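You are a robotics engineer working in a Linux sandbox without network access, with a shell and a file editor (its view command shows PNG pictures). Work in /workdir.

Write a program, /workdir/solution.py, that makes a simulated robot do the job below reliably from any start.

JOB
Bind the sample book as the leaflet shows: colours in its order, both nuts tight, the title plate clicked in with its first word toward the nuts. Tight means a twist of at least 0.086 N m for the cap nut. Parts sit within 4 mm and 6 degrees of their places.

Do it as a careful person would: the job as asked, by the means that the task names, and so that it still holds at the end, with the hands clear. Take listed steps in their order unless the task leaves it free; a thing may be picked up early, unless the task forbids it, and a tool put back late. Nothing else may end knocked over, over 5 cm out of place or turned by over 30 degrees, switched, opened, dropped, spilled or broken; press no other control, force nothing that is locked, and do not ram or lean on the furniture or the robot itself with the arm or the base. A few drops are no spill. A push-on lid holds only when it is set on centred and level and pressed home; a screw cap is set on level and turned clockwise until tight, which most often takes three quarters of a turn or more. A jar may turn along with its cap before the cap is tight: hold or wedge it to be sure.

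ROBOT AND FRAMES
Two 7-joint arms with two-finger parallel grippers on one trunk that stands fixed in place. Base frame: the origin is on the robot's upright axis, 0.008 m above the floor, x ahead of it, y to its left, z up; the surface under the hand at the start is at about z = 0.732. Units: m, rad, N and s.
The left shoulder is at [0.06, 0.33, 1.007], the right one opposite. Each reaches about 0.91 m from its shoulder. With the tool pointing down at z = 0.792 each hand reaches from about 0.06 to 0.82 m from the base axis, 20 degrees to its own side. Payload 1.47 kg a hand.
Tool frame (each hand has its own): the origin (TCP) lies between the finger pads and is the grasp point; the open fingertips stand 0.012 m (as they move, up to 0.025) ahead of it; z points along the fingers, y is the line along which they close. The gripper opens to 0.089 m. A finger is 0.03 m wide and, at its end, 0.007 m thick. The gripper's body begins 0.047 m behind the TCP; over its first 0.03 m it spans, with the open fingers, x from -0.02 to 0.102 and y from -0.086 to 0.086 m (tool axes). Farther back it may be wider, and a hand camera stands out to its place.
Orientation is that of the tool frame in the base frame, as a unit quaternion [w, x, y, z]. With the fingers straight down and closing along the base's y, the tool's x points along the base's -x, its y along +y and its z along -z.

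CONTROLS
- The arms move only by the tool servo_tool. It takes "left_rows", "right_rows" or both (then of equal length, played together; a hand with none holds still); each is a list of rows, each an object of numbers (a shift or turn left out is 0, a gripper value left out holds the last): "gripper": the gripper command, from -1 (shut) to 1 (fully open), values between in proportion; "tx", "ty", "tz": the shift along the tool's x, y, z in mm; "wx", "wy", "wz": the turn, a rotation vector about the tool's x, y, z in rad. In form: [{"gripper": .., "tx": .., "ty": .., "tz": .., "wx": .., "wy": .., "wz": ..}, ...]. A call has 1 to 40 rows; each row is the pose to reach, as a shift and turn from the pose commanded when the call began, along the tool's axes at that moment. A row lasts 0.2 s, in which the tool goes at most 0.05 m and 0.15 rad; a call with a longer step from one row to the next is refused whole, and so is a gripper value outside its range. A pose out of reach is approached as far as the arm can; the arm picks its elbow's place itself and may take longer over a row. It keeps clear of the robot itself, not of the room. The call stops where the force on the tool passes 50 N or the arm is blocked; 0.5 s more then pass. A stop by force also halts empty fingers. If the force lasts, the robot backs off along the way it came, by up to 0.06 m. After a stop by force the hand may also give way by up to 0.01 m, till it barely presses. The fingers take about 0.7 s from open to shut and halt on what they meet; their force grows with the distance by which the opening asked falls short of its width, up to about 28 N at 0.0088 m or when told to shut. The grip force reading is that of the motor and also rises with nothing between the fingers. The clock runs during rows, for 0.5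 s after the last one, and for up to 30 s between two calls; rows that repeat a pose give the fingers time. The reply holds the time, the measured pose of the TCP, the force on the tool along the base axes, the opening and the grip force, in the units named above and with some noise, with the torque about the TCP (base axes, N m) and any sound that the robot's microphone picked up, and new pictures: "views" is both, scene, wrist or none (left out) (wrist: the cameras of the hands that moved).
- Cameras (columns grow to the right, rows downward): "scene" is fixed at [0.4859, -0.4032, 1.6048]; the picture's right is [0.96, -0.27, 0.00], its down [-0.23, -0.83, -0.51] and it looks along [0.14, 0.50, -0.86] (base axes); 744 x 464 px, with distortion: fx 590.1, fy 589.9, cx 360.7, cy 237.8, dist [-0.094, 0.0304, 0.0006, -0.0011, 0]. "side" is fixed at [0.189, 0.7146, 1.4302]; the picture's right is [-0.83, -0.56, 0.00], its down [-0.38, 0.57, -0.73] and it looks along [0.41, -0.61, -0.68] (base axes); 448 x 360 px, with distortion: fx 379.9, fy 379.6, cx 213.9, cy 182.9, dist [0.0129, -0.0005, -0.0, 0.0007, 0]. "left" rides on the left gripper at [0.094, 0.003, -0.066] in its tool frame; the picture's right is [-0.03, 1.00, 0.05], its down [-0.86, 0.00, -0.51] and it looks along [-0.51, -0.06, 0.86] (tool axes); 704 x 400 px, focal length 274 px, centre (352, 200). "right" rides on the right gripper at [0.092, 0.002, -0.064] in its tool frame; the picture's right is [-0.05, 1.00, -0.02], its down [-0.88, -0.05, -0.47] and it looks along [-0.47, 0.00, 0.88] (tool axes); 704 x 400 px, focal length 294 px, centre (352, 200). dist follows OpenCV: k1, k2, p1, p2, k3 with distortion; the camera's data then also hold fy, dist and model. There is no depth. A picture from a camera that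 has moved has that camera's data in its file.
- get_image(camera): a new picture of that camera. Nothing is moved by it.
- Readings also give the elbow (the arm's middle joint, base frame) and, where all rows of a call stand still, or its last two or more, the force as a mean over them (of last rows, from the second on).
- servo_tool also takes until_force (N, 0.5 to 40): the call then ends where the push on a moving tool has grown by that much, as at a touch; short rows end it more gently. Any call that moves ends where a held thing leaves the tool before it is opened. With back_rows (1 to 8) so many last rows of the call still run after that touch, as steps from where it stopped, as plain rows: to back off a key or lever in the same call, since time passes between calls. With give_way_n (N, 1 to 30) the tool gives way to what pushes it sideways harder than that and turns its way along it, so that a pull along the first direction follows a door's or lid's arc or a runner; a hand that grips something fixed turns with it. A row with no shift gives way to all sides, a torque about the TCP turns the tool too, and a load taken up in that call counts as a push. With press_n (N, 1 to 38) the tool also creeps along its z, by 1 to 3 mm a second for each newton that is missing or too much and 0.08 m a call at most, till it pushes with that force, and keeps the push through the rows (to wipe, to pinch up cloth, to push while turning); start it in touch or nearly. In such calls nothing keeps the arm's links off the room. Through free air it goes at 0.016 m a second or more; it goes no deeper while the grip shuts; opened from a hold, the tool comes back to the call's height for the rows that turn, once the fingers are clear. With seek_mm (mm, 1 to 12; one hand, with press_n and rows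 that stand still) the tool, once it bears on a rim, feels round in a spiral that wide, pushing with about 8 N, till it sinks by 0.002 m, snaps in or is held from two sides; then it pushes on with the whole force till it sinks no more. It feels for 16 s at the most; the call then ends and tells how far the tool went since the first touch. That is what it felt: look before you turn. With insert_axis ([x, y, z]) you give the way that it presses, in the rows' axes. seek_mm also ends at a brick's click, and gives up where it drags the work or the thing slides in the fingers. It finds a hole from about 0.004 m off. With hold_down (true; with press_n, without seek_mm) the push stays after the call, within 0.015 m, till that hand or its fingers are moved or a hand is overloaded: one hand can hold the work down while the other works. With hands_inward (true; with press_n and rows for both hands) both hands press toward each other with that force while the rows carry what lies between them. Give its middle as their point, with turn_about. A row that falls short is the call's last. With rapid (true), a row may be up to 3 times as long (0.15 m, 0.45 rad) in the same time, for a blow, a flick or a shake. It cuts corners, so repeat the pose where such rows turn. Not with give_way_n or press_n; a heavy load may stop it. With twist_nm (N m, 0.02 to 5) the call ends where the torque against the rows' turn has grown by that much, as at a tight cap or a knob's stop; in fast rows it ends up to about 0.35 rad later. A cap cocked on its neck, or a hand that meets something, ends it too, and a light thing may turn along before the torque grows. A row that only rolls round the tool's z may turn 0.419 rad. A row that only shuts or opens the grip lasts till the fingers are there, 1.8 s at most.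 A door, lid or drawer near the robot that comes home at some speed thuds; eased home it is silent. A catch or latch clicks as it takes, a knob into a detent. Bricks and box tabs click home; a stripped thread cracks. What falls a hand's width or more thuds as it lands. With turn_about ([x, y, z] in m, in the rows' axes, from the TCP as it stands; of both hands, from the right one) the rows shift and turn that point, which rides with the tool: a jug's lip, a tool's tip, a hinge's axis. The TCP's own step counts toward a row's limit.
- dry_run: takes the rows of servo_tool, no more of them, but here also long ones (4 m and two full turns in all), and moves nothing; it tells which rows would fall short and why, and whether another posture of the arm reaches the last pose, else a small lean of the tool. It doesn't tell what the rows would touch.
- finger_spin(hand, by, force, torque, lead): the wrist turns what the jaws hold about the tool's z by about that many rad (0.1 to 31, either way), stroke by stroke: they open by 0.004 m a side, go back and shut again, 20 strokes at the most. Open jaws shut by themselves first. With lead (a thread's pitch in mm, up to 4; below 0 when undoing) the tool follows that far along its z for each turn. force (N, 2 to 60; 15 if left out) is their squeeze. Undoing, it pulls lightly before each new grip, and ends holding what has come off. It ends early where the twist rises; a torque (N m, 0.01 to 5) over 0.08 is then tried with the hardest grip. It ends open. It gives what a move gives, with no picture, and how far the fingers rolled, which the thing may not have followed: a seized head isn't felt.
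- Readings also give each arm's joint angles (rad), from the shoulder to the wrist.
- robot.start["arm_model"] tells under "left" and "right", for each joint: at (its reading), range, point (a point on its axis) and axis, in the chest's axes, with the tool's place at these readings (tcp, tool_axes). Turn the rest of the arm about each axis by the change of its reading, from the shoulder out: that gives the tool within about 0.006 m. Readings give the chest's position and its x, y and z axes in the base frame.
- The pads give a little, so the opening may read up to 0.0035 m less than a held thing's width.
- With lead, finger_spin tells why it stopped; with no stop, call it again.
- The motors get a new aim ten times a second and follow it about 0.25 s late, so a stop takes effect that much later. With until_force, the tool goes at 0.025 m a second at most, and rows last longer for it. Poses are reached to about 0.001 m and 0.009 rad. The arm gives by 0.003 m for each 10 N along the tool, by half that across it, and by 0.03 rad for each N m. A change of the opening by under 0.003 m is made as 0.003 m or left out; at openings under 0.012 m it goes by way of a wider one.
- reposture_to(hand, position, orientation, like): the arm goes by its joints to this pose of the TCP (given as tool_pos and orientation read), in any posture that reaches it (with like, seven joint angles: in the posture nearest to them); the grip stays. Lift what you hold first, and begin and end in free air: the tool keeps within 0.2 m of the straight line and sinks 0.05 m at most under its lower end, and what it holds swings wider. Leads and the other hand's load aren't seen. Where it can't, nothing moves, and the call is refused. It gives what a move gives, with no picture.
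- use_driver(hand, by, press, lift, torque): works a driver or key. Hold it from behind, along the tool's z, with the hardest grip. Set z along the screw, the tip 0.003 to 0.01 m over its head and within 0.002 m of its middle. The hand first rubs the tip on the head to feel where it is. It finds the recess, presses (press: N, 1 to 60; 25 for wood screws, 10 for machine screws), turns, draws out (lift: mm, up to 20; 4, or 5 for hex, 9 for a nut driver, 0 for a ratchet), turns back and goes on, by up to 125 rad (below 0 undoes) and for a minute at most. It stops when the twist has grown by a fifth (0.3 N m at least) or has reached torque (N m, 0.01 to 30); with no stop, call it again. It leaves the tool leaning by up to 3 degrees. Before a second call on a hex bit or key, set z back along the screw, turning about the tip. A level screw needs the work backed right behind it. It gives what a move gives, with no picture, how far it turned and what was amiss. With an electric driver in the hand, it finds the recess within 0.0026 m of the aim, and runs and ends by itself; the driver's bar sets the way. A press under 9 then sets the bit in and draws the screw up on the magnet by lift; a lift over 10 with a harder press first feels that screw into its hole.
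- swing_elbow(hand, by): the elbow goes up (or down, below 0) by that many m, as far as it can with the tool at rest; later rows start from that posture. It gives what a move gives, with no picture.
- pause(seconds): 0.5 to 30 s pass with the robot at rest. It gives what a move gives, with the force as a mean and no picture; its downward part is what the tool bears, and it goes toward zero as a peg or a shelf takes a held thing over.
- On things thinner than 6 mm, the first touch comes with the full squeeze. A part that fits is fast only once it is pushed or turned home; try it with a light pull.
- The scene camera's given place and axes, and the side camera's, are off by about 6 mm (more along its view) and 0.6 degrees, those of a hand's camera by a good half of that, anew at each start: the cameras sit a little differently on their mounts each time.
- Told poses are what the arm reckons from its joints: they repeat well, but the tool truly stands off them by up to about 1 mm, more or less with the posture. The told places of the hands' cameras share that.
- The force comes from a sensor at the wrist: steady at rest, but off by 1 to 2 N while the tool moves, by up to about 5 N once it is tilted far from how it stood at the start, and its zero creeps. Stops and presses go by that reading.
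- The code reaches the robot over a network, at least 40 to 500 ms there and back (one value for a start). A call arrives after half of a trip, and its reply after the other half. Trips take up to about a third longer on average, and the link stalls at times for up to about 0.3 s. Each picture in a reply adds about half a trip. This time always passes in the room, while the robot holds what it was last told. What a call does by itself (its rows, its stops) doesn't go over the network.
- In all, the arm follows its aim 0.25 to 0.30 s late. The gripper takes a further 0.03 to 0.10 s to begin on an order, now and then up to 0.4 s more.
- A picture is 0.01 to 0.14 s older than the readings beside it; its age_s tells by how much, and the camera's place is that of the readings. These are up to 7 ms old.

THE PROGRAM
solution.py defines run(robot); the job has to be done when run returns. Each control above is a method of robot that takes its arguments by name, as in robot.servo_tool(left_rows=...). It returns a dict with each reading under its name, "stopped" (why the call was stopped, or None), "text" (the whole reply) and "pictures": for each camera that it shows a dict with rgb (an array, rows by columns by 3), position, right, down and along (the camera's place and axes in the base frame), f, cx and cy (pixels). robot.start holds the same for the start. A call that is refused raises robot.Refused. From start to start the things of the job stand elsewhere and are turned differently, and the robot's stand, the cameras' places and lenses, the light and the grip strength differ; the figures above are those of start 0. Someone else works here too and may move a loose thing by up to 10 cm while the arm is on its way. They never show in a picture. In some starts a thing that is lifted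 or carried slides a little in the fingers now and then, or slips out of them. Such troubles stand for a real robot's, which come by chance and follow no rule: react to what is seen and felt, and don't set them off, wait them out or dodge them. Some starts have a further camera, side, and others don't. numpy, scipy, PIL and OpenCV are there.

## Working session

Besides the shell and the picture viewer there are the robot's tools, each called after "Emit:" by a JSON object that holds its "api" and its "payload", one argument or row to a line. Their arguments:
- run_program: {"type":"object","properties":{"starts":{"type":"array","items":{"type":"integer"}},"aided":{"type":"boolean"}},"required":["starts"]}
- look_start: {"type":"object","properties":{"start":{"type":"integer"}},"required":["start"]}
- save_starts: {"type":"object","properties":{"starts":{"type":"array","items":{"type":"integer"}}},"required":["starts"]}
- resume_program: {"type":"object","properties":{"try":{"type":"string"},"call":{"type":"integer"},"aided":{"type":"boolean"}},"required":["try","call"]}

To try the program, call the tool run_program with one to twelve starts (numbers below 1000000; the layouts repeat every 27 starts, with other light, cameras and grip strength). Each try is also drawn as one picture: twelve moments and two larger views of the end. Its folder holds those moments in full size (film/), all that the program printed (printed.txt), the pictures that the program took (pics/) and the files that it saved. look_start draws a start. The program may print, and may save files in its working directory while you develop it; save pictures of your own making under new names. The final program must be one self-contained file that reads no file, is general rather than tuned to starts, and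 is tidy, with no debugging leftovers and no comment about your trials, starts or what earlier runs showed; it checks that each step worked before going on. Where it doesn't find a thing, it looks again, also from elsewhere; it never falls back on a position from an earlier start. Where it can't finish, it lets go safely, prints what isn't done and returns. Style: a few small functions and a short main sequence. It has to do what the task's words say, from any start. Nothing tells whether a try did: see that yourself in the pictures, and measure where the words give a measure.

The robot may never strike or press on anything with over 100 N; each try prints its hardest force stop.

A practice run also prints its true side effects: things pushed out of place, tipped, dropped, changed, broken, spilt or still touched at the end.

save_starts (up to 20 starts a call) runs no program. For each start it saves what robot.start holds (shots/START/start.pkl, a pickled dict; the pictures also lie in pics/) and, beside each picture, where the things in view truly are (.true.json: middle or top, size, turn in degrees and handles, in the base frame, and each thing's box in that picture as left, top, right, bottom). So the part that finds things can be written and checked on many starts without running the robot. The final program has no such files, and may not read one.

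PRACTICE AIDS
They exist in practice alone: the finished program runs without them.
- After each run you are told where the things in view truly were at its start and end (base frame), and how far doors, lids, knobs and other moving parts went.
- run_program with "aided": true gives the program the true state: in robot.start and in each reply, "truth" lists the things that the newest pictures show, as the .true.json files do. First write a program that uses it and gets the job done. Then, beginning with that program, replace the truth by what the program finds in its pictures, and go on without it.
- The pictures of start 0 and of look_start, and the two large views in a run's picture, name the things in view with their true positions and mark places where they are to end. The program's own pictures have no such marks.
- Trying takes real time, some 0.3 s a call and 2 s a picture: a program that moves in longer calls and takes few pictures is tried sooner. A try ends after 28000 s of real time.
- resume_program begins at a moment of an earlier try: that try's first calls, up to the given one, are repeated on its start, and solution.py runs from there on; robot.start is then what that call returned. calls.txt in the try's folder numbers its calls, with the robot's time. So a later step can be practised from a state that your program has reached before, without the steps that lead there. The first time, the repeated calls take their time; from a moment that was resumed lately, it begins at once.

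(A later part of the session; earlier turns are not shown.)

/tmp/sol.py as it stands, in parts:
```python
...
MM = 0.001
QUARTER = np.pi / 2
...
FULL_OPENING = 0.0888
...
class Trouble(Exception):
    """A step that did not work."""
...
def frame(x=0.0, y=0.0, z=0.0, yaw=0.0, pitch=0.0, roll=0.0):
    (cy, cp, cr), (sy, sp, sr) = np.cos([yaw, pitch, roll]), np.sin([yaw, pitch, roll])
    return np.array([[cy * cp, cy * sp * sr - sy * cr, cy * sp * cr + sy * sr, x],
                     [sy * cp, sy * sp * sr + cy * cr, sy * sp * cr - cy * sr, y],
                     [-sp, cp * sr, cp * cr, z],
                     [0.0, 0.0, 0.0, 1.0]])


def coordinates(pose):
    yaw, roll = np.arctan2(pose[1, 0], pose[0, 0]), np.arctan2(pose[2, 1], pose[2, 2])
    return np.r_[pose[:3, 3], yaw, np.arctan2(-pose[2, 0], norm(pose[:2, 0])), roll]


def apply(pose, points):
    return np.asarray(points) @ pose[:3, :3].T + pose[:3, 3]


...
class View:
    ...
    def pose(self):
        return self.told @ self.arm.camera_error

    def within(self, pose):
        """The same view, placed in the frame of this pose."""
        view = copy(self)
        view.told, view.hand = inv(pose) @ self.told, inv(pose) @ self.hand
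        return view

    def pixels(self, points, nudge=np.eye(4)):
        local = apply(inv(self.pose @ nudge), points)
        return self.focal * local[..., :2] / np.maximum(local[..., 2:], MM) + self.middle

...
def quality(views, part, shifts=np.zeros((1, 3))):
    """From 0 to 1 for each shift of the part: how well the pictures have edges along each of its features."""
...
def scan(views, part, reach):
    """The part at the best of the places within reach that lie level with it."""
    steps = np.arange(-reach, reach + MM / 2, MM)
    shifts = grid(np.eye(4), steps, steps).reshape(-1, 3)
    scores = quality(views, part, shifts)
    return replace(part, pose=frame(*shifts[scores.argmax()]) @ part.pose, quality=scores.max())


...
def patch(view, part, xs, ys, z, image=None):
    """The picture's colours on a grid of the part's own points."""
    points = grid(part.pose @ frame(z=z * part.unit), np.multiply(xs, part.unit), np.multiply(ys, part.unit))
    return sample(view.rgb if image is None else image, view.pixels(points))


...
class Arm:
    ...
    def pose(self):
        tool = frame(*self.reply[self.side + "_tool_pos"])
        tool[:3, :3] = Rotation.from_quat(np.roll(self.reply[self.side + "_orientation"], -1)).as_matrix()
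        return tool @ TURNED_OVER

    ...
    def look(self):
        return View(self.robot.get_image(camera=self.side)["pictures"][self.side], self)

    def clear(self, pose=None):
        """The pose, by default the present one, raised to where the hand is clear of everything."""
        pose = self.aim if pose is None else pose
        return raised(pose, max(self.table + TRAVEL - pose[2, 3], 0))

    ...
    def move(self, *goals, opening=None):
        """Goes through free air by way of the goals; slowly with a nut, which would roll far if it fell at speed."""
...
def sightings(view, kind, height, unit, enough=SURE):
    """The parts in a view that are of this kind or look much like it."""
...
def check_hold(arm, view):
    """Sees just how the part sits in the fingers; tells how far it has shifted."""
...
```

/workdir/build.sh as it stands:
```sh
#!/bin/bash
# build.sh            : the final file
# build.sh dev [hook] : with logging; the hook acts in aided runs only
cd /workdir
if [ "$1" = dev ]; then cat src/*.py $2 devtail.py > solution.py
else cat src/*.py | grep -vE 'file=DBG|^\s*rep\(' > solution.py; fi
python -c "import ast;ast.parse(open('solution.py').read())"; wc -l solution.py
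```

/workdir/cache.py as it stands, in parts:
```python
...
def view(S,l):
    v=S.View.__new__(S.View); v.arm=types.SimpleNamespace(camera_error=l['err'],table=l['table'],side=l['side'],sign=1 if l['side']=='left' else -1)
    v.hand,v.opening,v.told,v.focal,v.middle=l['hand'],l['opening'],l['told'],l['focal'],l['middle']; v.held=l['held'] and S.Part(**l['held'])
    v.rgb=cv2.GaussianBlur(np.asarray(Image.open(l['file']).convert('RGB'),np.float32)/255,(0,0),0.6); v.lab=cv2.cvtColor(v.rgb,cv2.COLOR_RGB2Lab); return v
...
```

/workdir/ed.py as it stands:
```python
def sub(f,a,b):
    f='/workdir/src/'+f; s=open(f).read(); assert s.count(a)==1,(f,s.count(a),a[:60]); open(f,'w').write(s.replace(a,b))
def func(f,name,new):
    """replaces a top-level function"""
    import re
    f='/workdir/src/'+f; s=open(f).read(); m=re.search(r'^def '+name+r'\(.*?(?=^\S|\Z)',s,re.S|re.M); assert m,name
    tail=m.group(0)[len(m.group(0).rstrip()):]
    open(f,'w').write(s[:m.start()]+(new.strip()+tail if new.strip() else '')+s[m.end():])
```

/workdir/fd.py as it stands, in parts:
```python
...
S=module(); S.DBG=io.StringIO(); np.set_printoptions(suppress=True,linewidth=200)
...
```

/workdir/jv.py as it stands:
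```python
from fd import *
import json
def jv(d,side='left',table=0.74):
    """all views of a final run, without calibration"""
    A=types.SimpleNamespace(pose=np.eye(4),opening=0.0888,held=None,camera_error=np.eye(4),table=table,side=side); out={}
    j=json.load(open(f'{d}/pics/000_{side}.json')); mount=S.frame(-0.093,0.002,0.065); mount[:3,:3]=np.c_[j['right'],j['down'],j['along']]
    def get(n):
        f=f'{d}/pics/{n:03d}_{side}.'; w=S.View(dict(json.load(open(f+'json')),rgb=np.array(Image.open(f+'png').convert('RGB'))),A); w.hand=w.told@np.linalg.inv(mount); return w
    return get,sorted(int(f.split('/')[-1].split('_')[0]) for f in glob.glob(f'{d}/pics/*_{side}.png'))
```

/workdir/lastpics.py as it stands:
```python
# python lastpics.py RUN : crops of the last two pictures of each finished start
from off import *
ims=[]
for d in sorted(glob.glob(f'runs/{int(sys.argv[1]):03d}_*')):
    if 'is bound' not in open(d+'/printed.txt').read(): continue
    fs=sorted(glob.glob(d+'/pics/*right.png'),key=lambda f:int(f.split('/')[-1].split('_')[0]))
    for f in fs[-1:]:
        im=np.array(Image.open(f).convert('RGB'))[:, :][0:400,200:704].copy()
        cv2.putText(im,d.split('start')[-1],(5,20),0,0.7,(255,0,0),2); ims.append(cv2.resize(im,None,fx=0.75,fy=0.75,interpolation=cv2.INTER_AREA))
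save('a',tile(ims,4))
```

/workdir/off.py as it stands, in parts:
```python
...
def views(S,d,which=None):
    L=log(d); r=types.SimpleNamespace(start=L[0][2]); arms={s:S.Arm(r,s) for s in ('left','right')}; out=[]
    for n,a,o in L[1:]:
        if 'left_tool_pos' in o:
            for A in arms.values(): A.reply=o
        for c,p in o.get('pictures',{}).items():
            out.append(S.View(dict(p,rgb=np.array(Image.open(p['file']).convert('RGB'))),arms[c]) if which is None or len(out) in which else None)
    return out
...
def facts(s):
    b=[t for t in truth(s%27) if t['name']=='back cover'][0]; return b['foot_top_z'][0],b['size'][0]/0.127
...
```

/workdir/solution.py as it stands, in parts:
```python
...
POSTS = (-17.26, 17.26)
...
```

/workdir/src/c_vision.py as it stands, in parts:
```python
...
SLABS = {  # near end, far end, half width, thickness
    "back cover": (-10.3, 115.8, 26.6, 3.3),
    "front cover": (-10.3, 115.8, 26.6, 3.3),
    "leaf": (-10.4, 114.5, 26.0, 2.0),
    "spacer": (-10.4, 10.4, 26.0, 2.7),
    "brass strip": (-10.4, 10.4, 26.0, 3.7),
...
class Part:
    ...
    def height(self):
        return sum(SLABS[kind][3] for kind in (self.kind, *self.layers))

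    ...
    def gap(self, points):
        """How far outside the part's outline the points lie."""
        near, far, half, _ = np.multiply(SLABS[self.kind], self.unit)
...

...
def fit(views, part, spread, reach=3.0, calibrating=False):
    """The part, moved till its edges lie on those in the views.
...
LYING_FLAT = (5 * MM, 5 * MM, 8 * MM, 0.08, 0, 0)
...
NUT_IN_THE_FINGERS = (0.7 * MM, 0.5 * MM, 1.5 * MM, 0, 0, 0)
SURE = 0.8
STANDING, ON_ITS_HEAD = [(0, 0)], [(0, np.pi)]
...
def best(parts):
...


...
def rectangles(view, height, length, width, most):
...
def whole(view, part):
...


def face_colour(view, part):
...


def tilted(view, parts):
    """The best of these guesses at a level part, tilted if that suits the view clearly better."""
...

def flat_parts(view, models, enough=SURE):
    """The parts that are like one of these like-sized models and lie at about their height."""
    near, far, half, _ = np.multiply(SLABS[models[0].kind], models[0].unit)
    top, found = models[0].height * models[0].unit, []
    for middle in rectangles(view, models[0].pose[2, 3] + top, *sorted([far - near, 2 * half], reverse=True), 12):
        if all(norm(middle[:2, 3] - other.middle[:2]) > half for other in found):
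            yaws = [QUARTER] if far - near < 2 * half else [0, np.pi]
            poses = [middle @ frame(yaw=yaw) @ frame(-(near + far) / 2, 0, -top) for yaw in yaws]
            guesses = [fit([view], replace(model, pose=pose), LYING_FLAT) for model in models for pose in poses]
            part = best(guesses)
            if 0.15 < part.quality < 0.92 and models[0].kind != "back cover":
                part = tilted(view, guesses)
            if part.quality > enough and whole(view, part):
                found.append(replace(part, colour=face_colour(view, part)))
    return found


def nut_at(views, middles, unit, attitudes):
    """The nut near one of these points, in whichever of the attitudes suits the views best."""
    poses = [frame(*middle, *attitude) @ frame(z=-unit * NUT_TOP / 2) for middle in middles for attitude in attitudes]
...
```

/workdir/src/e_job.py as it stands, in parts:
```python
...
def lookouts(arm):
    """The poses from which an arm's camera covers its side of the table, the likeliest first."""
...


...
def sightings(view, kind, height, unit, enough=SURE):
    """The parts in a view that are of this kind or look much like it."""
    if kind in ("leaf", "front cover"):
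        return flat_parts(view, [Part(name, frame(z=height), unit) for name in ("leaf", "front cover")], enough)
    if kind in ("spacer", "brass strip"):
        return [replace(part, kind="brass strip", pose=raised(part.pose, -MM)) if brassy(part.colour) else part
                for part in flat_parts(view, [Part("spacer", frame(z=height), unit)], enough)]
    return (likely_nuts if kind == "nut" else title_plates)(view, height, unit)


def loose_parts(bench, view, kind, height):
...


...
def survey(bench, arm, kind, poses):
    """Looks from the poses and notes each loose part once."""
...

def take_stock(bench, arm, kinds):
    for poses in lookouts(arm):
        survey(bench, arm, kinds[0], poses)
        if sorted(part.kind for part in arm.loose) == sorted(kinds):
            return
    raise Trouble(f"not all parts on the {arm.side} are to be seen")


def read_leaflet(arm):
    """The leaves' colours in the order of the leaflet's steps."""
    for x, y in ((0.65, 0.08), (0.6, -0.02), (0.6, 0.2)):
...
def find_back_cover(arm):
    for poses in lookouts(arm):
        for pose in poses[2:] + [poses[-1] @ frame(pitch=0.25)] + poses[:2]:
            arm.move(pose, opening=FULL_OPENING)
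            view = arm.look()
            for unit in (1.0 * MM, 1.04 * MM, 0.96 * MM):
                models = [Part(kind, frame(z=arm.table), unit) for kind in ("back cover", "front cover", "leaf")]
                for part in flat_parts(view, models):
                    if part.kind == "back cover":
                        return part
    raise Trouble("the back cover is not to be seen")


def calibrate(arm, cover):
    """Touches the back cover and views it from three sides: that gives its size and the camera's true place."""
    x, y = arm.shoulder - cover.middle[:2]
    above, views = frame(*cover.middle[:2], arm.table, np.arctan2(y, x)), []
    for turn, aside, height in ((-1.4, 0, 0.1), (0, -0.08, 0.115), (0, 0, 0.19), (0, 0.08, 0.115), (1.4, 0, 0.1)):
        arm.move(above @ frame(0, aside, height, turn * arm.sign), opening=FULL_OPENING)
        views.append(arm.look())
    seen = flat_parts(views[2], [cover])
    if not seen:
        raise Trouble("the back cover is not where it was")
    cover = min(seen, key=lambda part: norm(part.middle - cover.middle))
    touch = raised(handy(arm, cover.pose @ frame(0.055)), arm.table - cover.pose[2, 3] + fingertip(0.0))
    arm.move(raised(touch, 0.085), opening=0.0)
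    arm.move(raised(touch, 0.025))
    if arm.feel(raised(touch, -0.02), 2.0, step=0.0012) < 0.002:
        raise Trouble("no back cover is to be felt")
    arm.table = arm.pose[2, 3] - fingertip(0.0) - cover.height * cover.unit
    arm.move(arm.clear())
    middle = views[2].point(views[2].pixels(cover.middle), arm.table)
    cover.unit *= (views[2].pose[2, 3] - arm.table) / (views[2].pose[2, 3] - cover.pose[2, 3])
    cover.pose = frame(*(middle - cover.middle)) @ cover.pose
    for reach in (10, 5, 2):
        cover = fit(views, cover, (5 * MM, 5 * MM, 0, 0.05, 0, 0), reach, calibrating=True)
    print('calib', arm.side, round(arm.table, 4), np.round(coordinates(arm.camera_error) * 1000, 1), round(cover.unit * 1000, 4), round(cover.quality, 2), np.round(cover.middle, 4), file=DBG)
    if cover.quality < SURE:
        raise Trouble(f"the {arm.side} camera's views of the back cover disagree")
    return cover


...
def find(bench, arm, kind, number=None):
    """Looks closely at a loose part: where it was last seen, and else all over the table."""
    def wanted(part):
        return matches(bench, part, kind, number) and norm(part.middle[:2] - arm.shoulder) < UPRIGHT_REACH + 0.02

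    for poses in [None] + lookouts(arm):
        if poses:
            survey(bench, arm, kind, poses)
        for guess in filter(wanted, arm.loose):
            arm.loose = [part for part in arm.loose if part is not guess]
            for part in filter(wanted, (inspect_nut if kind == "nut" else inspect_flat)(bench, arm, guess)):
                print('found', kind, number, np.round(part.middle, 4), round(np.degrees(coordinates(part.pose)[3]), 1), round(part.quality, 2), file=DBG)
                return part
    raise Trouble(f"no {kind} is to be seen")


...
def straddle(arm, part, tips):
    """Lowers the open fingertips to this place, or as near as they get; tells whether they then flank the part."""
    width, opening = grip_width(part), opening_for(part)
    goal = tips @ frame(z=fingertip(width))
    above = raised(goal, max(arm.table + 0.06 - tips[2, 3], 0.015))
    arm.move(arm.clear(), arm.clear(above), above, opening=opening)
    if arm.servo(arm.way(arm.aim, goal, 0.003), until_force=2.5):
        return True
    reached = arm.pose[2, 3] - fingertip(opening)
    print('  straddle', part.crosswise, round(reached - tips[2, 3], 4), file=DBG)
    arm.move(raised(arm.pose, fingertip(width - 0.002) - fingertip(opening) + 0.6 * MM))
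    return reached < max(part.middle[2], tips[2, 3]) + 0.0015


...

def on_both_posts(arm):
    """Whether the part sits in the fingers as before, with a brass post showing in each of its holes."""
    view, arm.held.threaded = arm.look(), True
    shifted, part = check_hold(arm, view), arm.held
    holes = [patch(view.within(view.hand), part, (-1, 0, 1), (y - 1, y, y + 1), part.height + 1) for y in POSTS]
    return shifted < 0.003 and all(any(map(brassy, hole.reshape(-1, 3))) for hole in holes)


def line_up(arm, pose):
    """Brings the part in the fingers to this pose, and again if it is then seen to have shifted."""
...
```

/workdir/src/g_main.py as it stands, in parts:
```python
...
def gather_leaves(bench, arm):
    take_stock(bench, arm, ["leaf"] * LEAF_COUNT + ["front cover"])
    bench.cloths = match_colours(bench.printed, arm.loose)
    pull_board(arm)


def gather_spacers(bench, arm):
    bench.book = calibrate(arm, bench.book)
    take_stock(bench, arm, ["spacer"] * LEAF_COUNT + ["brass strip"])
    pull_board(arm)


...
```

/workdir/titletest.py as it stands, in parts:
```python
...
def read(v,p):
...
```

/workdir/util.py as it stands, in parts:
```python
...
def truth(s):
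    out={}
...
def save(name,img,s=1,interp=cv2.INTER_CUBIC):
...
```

View /workdir/v/a.png

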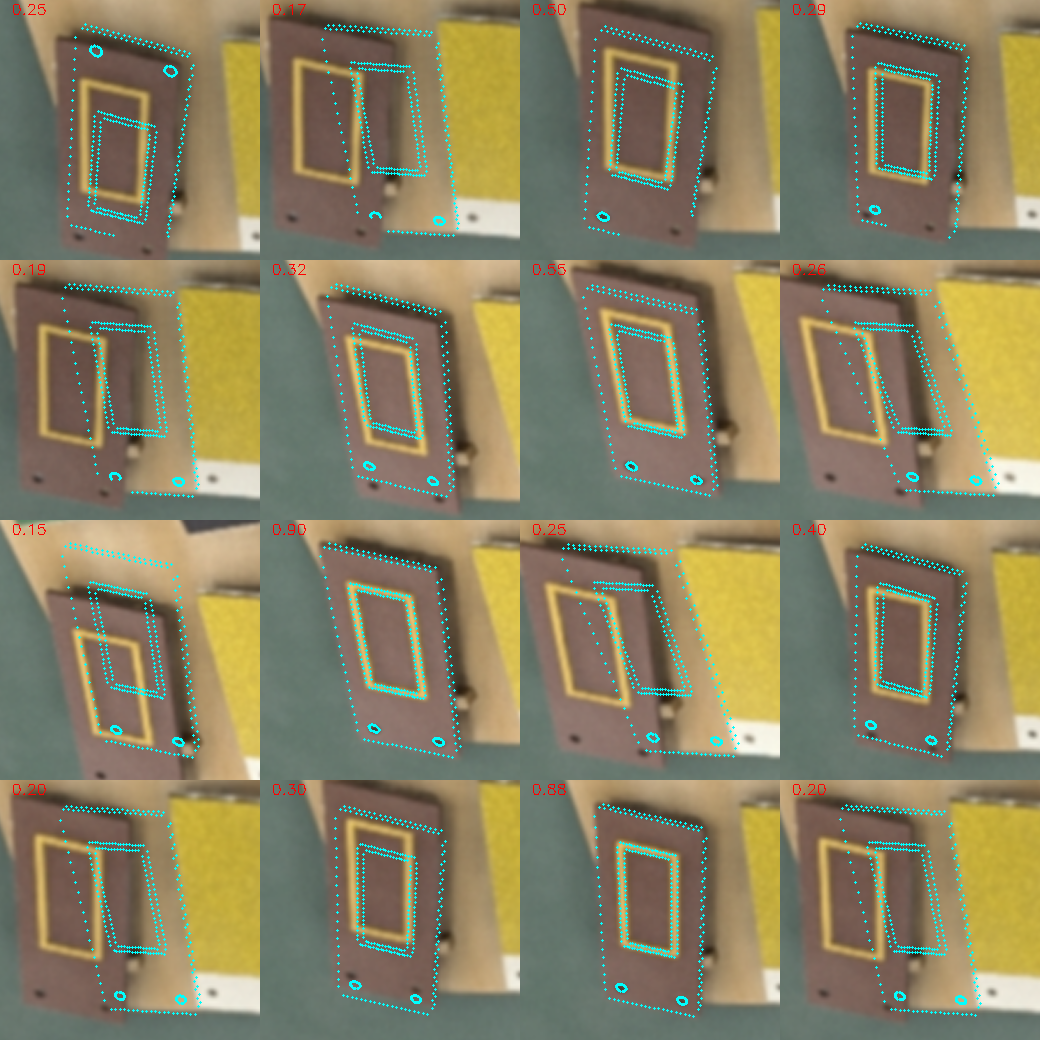

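```bash
cd /workdir && python - <<'E'
from ed import *
func('c_vision.py','flat_parts','''
def flat_parts(view, models, enough=SURE):
    """The parts that are like one of these like-sized models and lie at about their height."""
    near, far, half, _ = np.multiply(SLABS[models[0].kind], models[0].unit)
    top, found, misses = models[0].height * models[0].unit, [], 0
    for middle in rectangles(view, models[0].pose[2, 3] + top, *sorted([far - near, 2 * half], reverse=True), 40):
        if misses < 9 and all(other.gap(middle[:3, 3]) > 0 for other in found):
            yaws = [QUARTER] if far - near < 2 * half else [0, np.pi]
            poses = [middle @ frame(yaw=yaw) @ frame(-(near + far) / 2, 0, -top) for yaw in yaws]
            guesses = [fit([view], replace(model, pose=pose), LYING_FLAT) for model in models for pose in poses]
            part = best(guesses)
            if 0.15 < part.quality < 0.92 and models[0].kind != "back cover":
                part = tilted(view, guesses)
            if part.quality > enough:
                found.append(part)
            else:
                misses += 1
    return [replace(part, colour=face_colour(view, part)) for part in found if whole(view, part)]
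''')
sub('c_vision.py',"all(other.gap(middle[:3, 3]) > 0 for other in found)","all(norm(middle[:2, 3] - other.middle[:2]) > half for other in found)")
E
cat > ev.py <<'E'
import os; os.environ['OMP_NUM_THREADS']=os.environ['OPENBLAS_NUM_THREADS']='1'
from jv import *
from multiprocessing import Pool
cv2.setNumThreads(1)
dirs={}
for d in sorted(glob.glob('runs/05*')+glob.glob('runs/040*')):
    if len(glob.glob(d+'/pics/*left.png'))>25: dirs[int(d.split('start')[-1])]=d
def at(g,N,x,ys,z):
    out={}
    for n in N[:32]:
        v=g(n); c=S.coordinates(v.hand)
        for y in ys:
            if np.linalg.norm(c[:3]-[x,y,z])<0.015 and abs(c[4])<0.1: out.setdefault(y,[]).append((n,v))
    return out
def job(s):
    d=dirs[s]; t,u=facts(s); u*=0.127/0.1261/1000; T=truth(s%27); r='%3d'%s; t0=time.time()
    g,N=jv(d,table=t); V=at(g,N,0.6,(0.4,0.29,0.18,0.07,-0.04),0.96)
    b=[x for x in T if x['name']=='back cover'][0]['centre']; first=[l[0] for l in V.values() if l[0][0]<20]; n,v=max(first,key=lambda a:a[0])
    r+=' back '+' '.join('%2d'%(100*max([p.quality for p in S.flat_parts(v,[S.Part('back cover',S.frame(z=0.74),k/1000)],0.3) if np.linalg.norm(p.middle[:2]-b[:2])<0.03]+[0])) for k in (0.92,0.94,0.97,1,1.03,1.06,1.09))
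    for side,kind,names,VV in (('left','leaf',('leaf','front'),[V[y][-1][1] for y in (0.4,0.29,0.18) if y in V]),('right','spacer',('spacer',),[l[0][1] for l in at(*jv(d,'right',t),0.6,(-0.27,-0.18,-0.09),0.92).values()])):
        C=[x['centre'] for x in T if any(k in x['name'] for k in names)]
        for h in (0.01,0.018):
            P=[p for v in VV for p in S.sightings(v,kind,t+h,u)]
            cnt=sorted(sum(np.linalg.norm(p.middle[:2]-c[:2])<0.02 for p in P) for c in C)
            bad=[p for p in P if p.kind!='brass strip' and min(np.linalg.norm(p.middle[:2]-c[:2]) for c in C)>0.02]
            r+=' | %s%d %s f%d'%(kind[0],h*1000,''.join(map(str,cnt)),len(bad))+(' b%d'%sum(p.kind=='brass strip' for p in P) if side=='right' else '')
    return r+' %ds'%(time.time()-t0)
if __name__=='__main__':
    with Pool(2) as p:
        for r in p.imap(job,[s for s in dirs if 140<=s<=151]+[s for s in dirs if s>200][:10]): print(r,flush=True)
E
time timeout 560 python ev.py
```

```text
140 back  0  0  0 88 88 88 88 | l10 22222222 f0 | l18 22222222 f0 | s10 1112233 f1 b1 | s18 1112233 f1 b1 38s
141 back  0  0 41 39 84 84 84 | l10 22222222 f0 | l18 22222222 f0 | s10 1122223 f0 b2 | s18 1122223 f0 b2 34s
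142 back 50 88 88 53 52  0  0 | l10 12222222 f0 | l18 12222222 f0 | s10 1111223 f0 b3 | s18 1111223 f0 b3 42s
143 back 39 86 86 86 86  0  0 | l10 12222222 f0 | l18 12222222 f0 | s10 1112233 f0 b2 | s18 1112233 f0 b2 45s
144 back  0 86 86 85 85  0  0 | l10 11222233 f0 | l18 11222233 f0 | s10 0000000 f0 b0 | s18 0000000 f0 b0 28s
145 back  0  0  0  0 51 91 91 | l10 11111223 f0 | l18 11111223 f0 | s10 0000000 f0 b0 | s18 0000000 f0 b0 29s
146 back  0 31 85 85 85 85 38 | l10 11222223 f0 | l18 11222223 f0 | s10 2222223 f0 b2 | s18 2222223 f0 b2 38s
147 back 86 86 86  0  0  0  0 | l10 11111233 f0 | l18 11111233 f0 | s10 2222233 f0 b3 | s18 2222233 f0 b3 41s
148 back 86 87 87 87 86  0  0 | l10 11111222 f0 | l18 11111222 f0 | s10 2222333 f0 b3 | s18 1222333 f0 b3 39s
149 back  0 30 90 90 90 48  0 | l10 11111222 f0 | l18 11111222 f0 | s10 1222233 f0 b2 | s18 1222233 f0 b2 39s
150 back 87 87 87 87 87 47  0 | l10 11222222 f0 | l18 11222222 f0 | s10 1111222 f0 b1 | s18 1111222 f0 b1 40s
151 back  0  0 86 86 86 86 30 | l10 11222222 f0 | l18 11222222 f0 | s10 1111222 f0 b2 | s18 1111222 f0 b2 43s
202 back 83 85 85 84 36  0  0 | l10 11111122 f0 | l18 11111122 f0 | s10 2222233 f0 b3 | s18 2222233 f0 b3 42s
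203 back  0 86 86 86 86 44  0 | l10 00011122 f5 | l18 00011122 f5 | s10 1222333 f1 b1 | s18 1222333 f1 b1 43s
204 back 52 86 86 87 55 57  0 | l10 11222222 f0 | l18 12222222 f0 | s10 1222223 f0 b1 | s18 1222223 f0 b1 42s
205 back  0  0  0 89 89 89 89 | l10 11122222 f0 | l18 11122222 f0 | s10 1111222 f0 b2 | s18 1111222 f1 b2 42s
206 back 87 87 88 88 34  0 40 | l10 12222222 f0 | l18 22222223 f0 | s10 1222223 f0 b1 | s18 1222223 f0 b1 42s
207 back 47 85 85 85 39 48  0 | l10 11122233 f0 | l18 11122233 f0 | s10 2223333 f1 b2 | s18 2223333 f1 b2 38s
208 back  0 50 49 88 88 88 47 | l10 12222222 f0 | l18 12222222 f0 | s10 1111223 f0 b2 | s18 1111223 f0 b2 36s
209 back 37 37 83 83 83 83 37 | l10 11112222 f1 | l18 11112222 f1 | s10 1122223 f0 b2 | s18 1122223 f0 b2 40s
210 back  0  0 88 88 88 32  0 | l10 01112222 f0 | l18 01112222 f0 | s10 1122223 f0 b2 | s18 1122223 f0 b2 36s
211 back  0 30 83 83 82 32  0 | l10 12222223 f0 | l18 12222223 f0 | s10 1222233 f0 b1 | s18 1222233 f0 b1 36s
real	7m18.801s
user	13m57.219s
sys	0m12.328s
```

```bash
cd /workdir && python - <<'E'
from ed import *
func('e_job.py','survey','''
def distinct(parts):
    """Each part once, as it was seen best."""
    kept = []
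    for part in sorted(parts, key=lambda part: (part.kind != "brass strip", -part.quality)):
        if all(norm((part.middle - other.middle)[:2]) > 0.015 for other in kept):
            kept.append(part)
    print('survey', [(p.kind[:2], round(p.quality, 2)) for p in kept], file=DBG)
    return kept


def surveys(bench, arm, kind):
    """Looks over the arm's side of the table a few times, each from elsewhere; yields the loose parts seen."""
    for poses, height in zip(lookouts(arm), (0.01, 0.005, 0.018)):
        parts = []
        for pose in poses:
            arm.move(arm.clear(), pose, opening=FULL_OPENING)
            parts += loose_parts(bench, arm.look(), kind, arm.table + height)
        yield distinct(parts)
''')
func('e_job.py','take_stock','''
def take_stock(bench, arm, kinds):
    seen = []
    for latest in surveys(bench, arm, kinds[0]):
        seen = distinct(seen + latest)
        for parts in (latest, seen):
            if sorted(part.kind for part in parts) == sorted(kinds):
                return parts
    raise Trouble(f"not all parts on the {arm.side} are to be seen")
''')
sub('g_main.py','    take_stock(bench, arm, ["leaf"]','    arm.loose = take_stock(bench, arm, ["leaf"]')
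sub('g_main.py','    take_stock(bench, arm, ["spacer"]','    arm.loose = take_stock(bench, arm, ["spacer"]')
sub('e_job.py','''    for poses in [None] + lookouts(arm):
        if poses:
            survey(bench, arm, kind, poses)
        for guess in filter(wanted, arm.loose):
''','''    for parts in chain([arm.loose], surveys(bench, arm, kind)):
        arm.loose = parts
        for guess in filter(wanted, parts):
''')
sub('e_job.py','for unit in (1.0 * MM, 1.04 * MM, 0.96 * MM):','for unit in np.multiply((1.0, 1.035, 0.965, 1.07, 0.93), MM):')
sub('e_job.py','for part in flat_parts(view, models):','for part in flat_parts(view, models, LIKELY):')
sub('e_job.py','flat_parts(views[2], [cover])','flat_parts(views[2], [cover], LIKELY)')
sub('c_vision.py','SURE = 0.8','SURE, LIKELY = 0.8, 0.7')
E
cat runs/0[45]*/dbg.txt | grep '^calib' | sed -E 's/.*\] [0-9.]+ ([0-9.]+) \[.*/\1/' | sort -n | uniq -c | tr -s ' \n' ' '; echo
python - <<'E'
from jv import *
ims=[]
for s in (142,146):
    d=f'runs/058_start{s}'; t,u=facts(s); g,N=jv(d,table=t); C=[S.coordinates(g(n).hand) for n in N]
    for i,c in enumerate(C):
        if i>20 and abs(c[2]-0.98)<0.01 and abs(c[1]-0.27)<0.02:
            print(s,[(N[j],np.round(C[j][:3]-[0,0,t],4).tolist()) for j in range(i-3,i+1)])
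            for j in (i-2,i-1):
                if C[i-1][2]-t<0.1:
                    v=g(N[j]); q=v.pixels(S.apply(v.hand,[-0.035,0,-0.02])).astype(int); ims.append(cv2.resize(img(v)[max(q[1]-60,0):q[1]+70,q[0]-100:q[0]+100],(500,325),interpolation=cv2.INTER_CUBIC))
save('a',tile(ims,2))
E
```

```text
 1 0.48 1 0.84 6 0.85 12 0.86 15 0.87 24 0.88 26 0.89 14 0.9 11 0.91 3 0.92 
142 [(171, [0.4672, 0.0258, 0.1174]), (175, [0.3973, 0.0258, 0.0737]), (177, [0.3974, 0.026, 0.0622]), (180, [0.4765, 0.2768, 0.2433])]
146 [(221, [0.4645, 0.0203, 0.1134]), (224, [0.3955, 0.0196, 0.0703]), (228, [0.3962, 0.0199, 0.0599]), (230, [0.4753, 0.2713, 0.23])]
146 [(433, [0.4654, 0.0198, 0.1133]), (438, [0.3953, 0.0191, 0.0715]), (441, [0.3952, 0.0187, 0.0608]), (443, [0.4765, 0.2718, 0.2298])]
```

View /workdir/v/a.png

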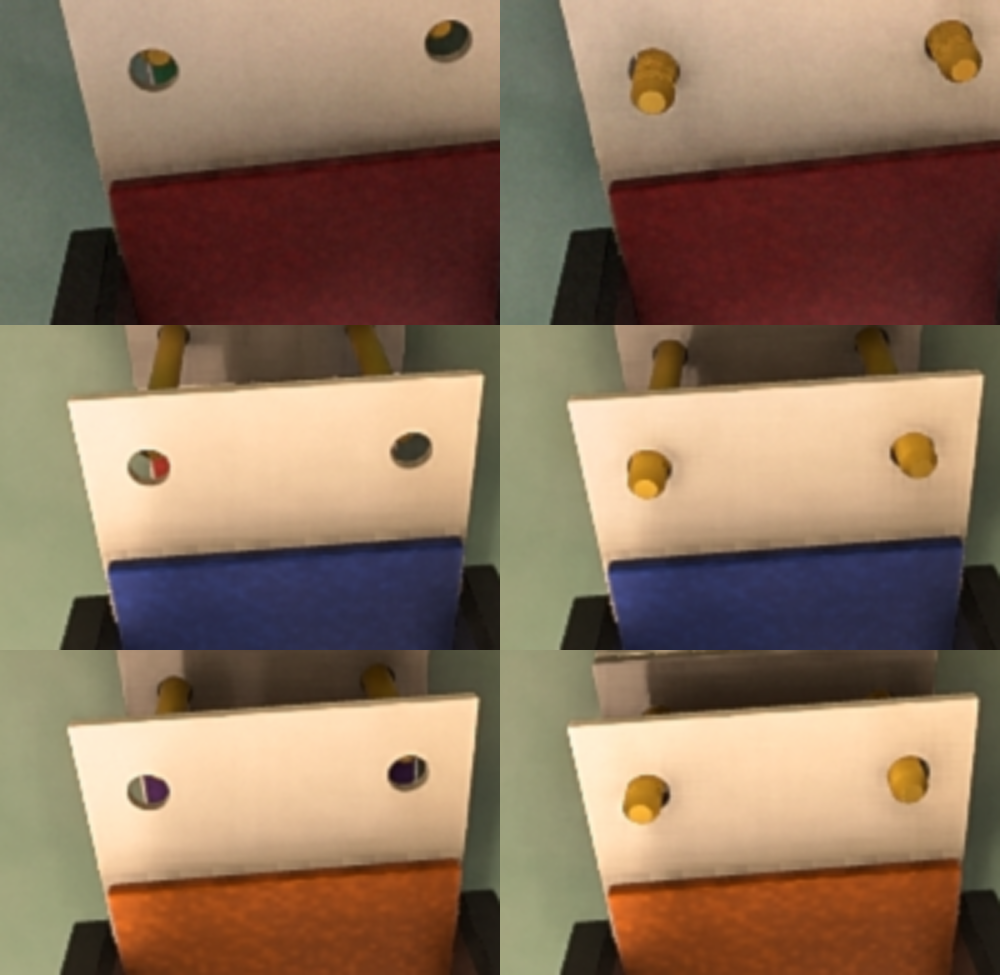

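```bash
cd /workdir; grep -n "def surveys\|LIKELY" src/*.py | cut -c1-90; cat > hp.py <<'E'
from jv import *
for s,a,b in ((142,175,177),(146,224,228),(146,438,441)):
    d=f'runs/058_start{s}'; t,u=facts(s); u*=0.127/0.1261/1000; g,N=jv(d,table=t); V=[g(a),g(b)]
    for v in V: v.opening=0.05
    W=[v.within(v.hand) for v in V]
    p=S.best(S.fit(W[:1],S.Part('leaf',S.frame(-42*u+dx,dy,-0.0175),u),(.003,.003,.002,.02,.02,.02),6) for dx in(-.003,0,.003) for dy in(-.003,0,.003))
    A=types.SimpleNamespace(held=p,gripping=True); S.check_hold(A,V[0]); p=A.held
    print(s,'before',np.round(S.coordinates(p.pose)*1000,1),round(float(p.quality),2),'no holes',[S.quality([w],S.replace(p,threaded=True)).round(2) for w in W])
    for th in (True,False):
        A.held=S.replace(p,threaded=th); sh=S.check_hold(A,V[1]); q=A.held
        H=[S.patch(W[1],q,(-1,0,1),(y-1,y,y+1),q.height+1).reshape(-1,3)+0.02 for y in S.POSTS]
        print('   ',th,round(sh*1000,1),round(float(q.quality),2),[np.log(h[:,1]**2/h[:,0]/h[:,2]).max().round(2) for h in H],H[0].mean(0).round(2),S.patch(W[1],q,(-1,0,1),(-3,0,3),2).mean((0,1)).round(2))
E
python hp.py
```

```text
src/c_vision.py:240:SURE, LIKELY = 0.8, 0.7
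src/e_job.py:64:def surveys(bench, arm, kind):
src/e_job.py:119:                for part in flat_parts(view, models, LIKELY):
src/e_job.py:132:    seen = flat_parts(views[2], [cover], LIKELY)Traceback (most recent call last):
  File "/workdir/hp.py", line 7, in <module>
    A=types.SimpleNamespace(held=p,gripping=True); S.check_hold(A,V[0]); p=A.held
                                                   ~~~~~~~~~~~~^^^^^^^^
  File "/tmp/sol.py", line 1094, in check_hold
    raise Trouble(f"the {part.kind} has turned in the fingers")
sol.Trouble: the leaf has turned in the fingers
```

```bash
cd /workdir && python - <<'E'
s=open('hp.py').read()
import re
old=s[s.index("    p=S.best("):s.index("    A=types")]
s=s.replace(old,"    p=S.best(S.fit(W[:1],S.scan(W[:1],S.Part('leaf',S.frame(-42*u,0,z,yw),u),0.015),(.002,.002,.002,.02,.02,.02),4) for z in np.arange(-0.03,-0.005,0.003) for yw in(-.02,0,.02))\n")
s=s.replace("v.opening=0.05","v.opening=0.052")
open('hp.py','w').write(s)
E
python hp.py
```

```text
142 before [-48.8   6.9 -19.7  -0.1  18.6   7.5] 0.91 no holes [array([0.88], dtype=float32), array([0.9], dtype=float32)]
    True 0.2 0.55 [np.float32(0.86), np.float32(0.83)] [0.61 0.42 0.13] [0.79 0.68 0.58]
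    False 0.1 0.82 [np.float32(0.87), np.float32(0.83)] [0.61 0.42 0.13] [0.79 0.68 0.58]
146 before [-43.4   4.  -13.7  -1.6  13.3   6.7] 0.62 no holes [array([0.52], dtype=float32), array([0.53], dtype=float32)]
    True 7.4 0.75 [np.float32(1.01), np.float32(0.95)] [0.65 0.45 0.12] [0.94 0.8  0.64]
    False 0.1 0.6 [np.float32(1.15), np.float32(1.03)] [0.7  0.49 0.12] [0.93 0.79 0.63]
146 before [-42.9   3.8 -14.6   0.8  -4.3  -1.5] 0.95 no holes [array([0.94], dtype=float32), array([0.94], dtype=float32)]
    True 0.1 0.94 [np.float32(1.14), np.float32(0.97)] [0.69 0.48 0.13] [0.97 0.82 0.66]
    False 0.0 0.84 [np.float32(1.13), np.float32(0.97)] [0.7  0.48 0.13] [0.97 0.82 0.66]
```

```bash
cd /workdir && python - <<'E'
from ed import *
func('e_job.py','on_both_posts','''
def on_both_posts(arm):
    """Whether the part sits in the fingers as before, with a brass post showing in each of its holes."""
    view, arm.held.threaded = arm.look(), True
    close = view.within(view.hand)
    steady = quality([close], arm.held)[0] > 0.75 * arm.held.quality or check_hold(arm, view) < 0.003
    holes = [patch(close, arm.held, (-1, 0, 1), (y - 1, y, y + 1), arm.held.height + 1) for y in POSTS]
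    return steady and all(any(map(brassy, hole.reshape(-1, 3))) for hole in holes)
''')
sub('e_job.py','max(part.middle[2], tips[2, 3]) + 0.0015','max(part.middle[2], tips[2, 3], arm.table) + 0.0015')
E
./build.sh && awk 'length>120' solution.py; python lastpics.py 58; python - <<'E'
from jv import *
# offline exercise of the changed search code on recorded pictures
t,u=facts(144); u*=0.127/0.1261/1000; g,N=jv('runs/058_start144',table=t); it=iter([n for n in N if n>=59])
A=types.SimpleNamespace(side='left',sign=1,table=t,move=lambda *a,**k:0,clear=lambda *a:np.eye(4),look=lambda:g(next(it)),loose=[],shoulder=np.array([.06,.33]))
B=types.SimpleNamespace(unit=u,book=S.Part('back cover',S.frame(.39,-.02,t,1.57),u))
A.loose=S.take_stock(B,A,['leaf']*7+['front cover']); print([(p.kind,round(float(p.quality),2)) for p in A.loose])
B.cloths=np.array([p.colour for p in A.loose if p.kind=='leaf']); S.inspect_flat=lambda b,a,q:[q]
print(S.find(B,A,'leaf',1).middle,len(A.loose)); A.loose=[]; print(S.find(B,A,'leaf',1).middle,len(A.loose))
g,N=jv('runs/058_start145'); it=iter(N[2:]); A.table=0.74; p=S.find_back_cover(A); print(p.middle,p.unit,p.quality)
E
```

```text
1447 solution.py
[('leaf', 0.98), ('leaf', 0.98), ('leaf', 0.98), ('leaf', 0.97), ('leaf', 0.96), ('leaf', 0.95), ('leaf', 0.95), ('front cover', 0.88)]
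[0.68568639 0.35468662 0.76016406] 7
[0.68488705 0.35476206 0.76108505] 7
[ 0.63404965 -0.01057628  0.7455369 ] 0.00107 0.9192829
```

View /workdir/v/a.png

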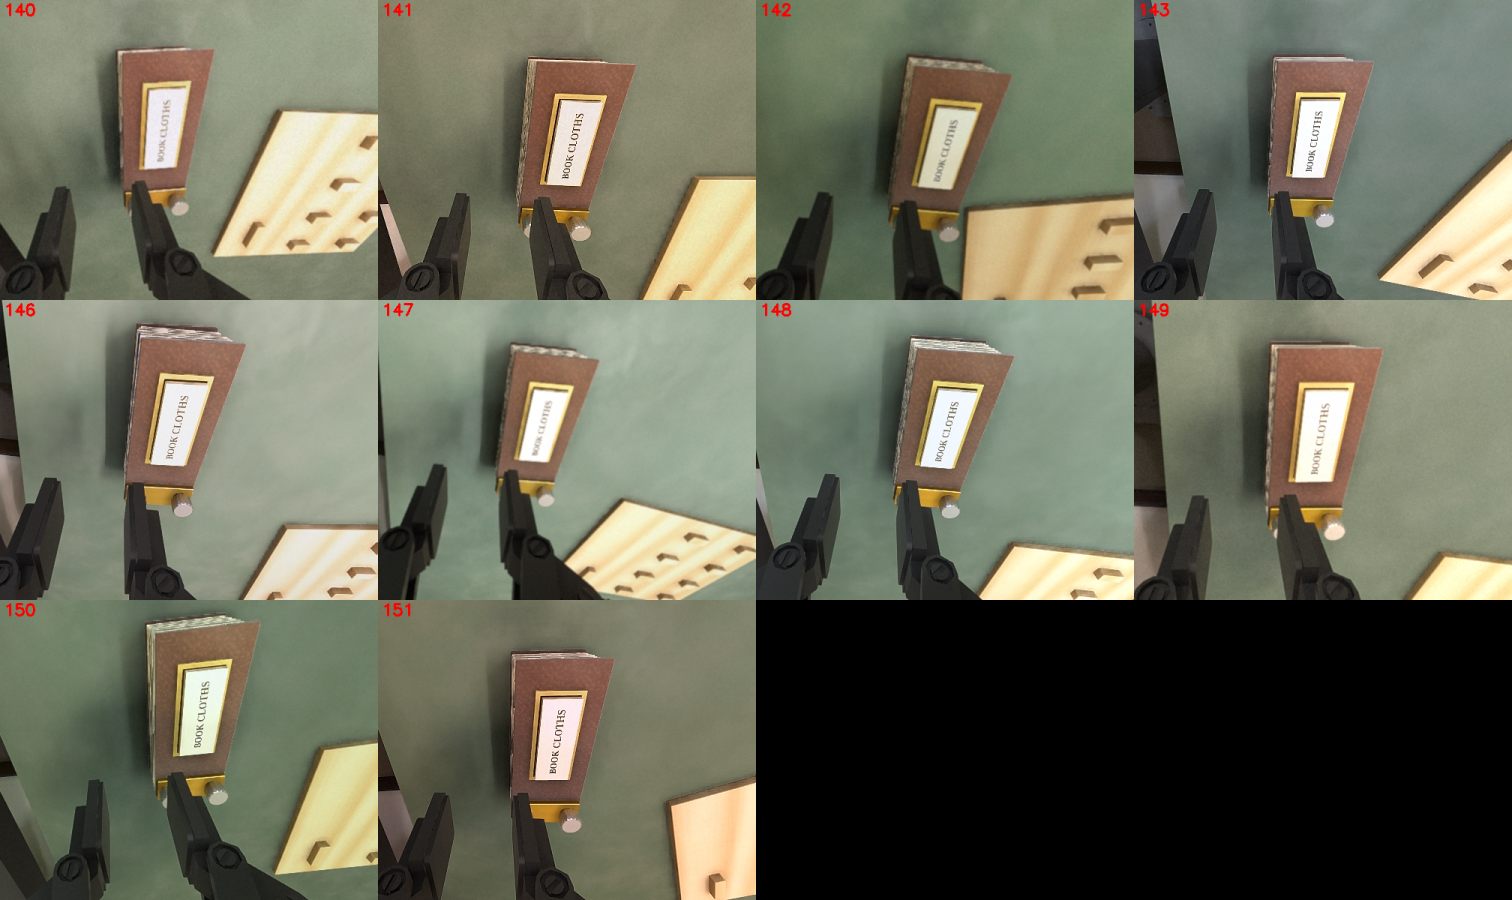

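```bash
cd /workdir && cp solution.py bak/final_059.py && rm -rf bak/src_059 && cp -r src bak/src_059 && grep -cE 'DBG|rep\(' solution.py
```

```text
0
```

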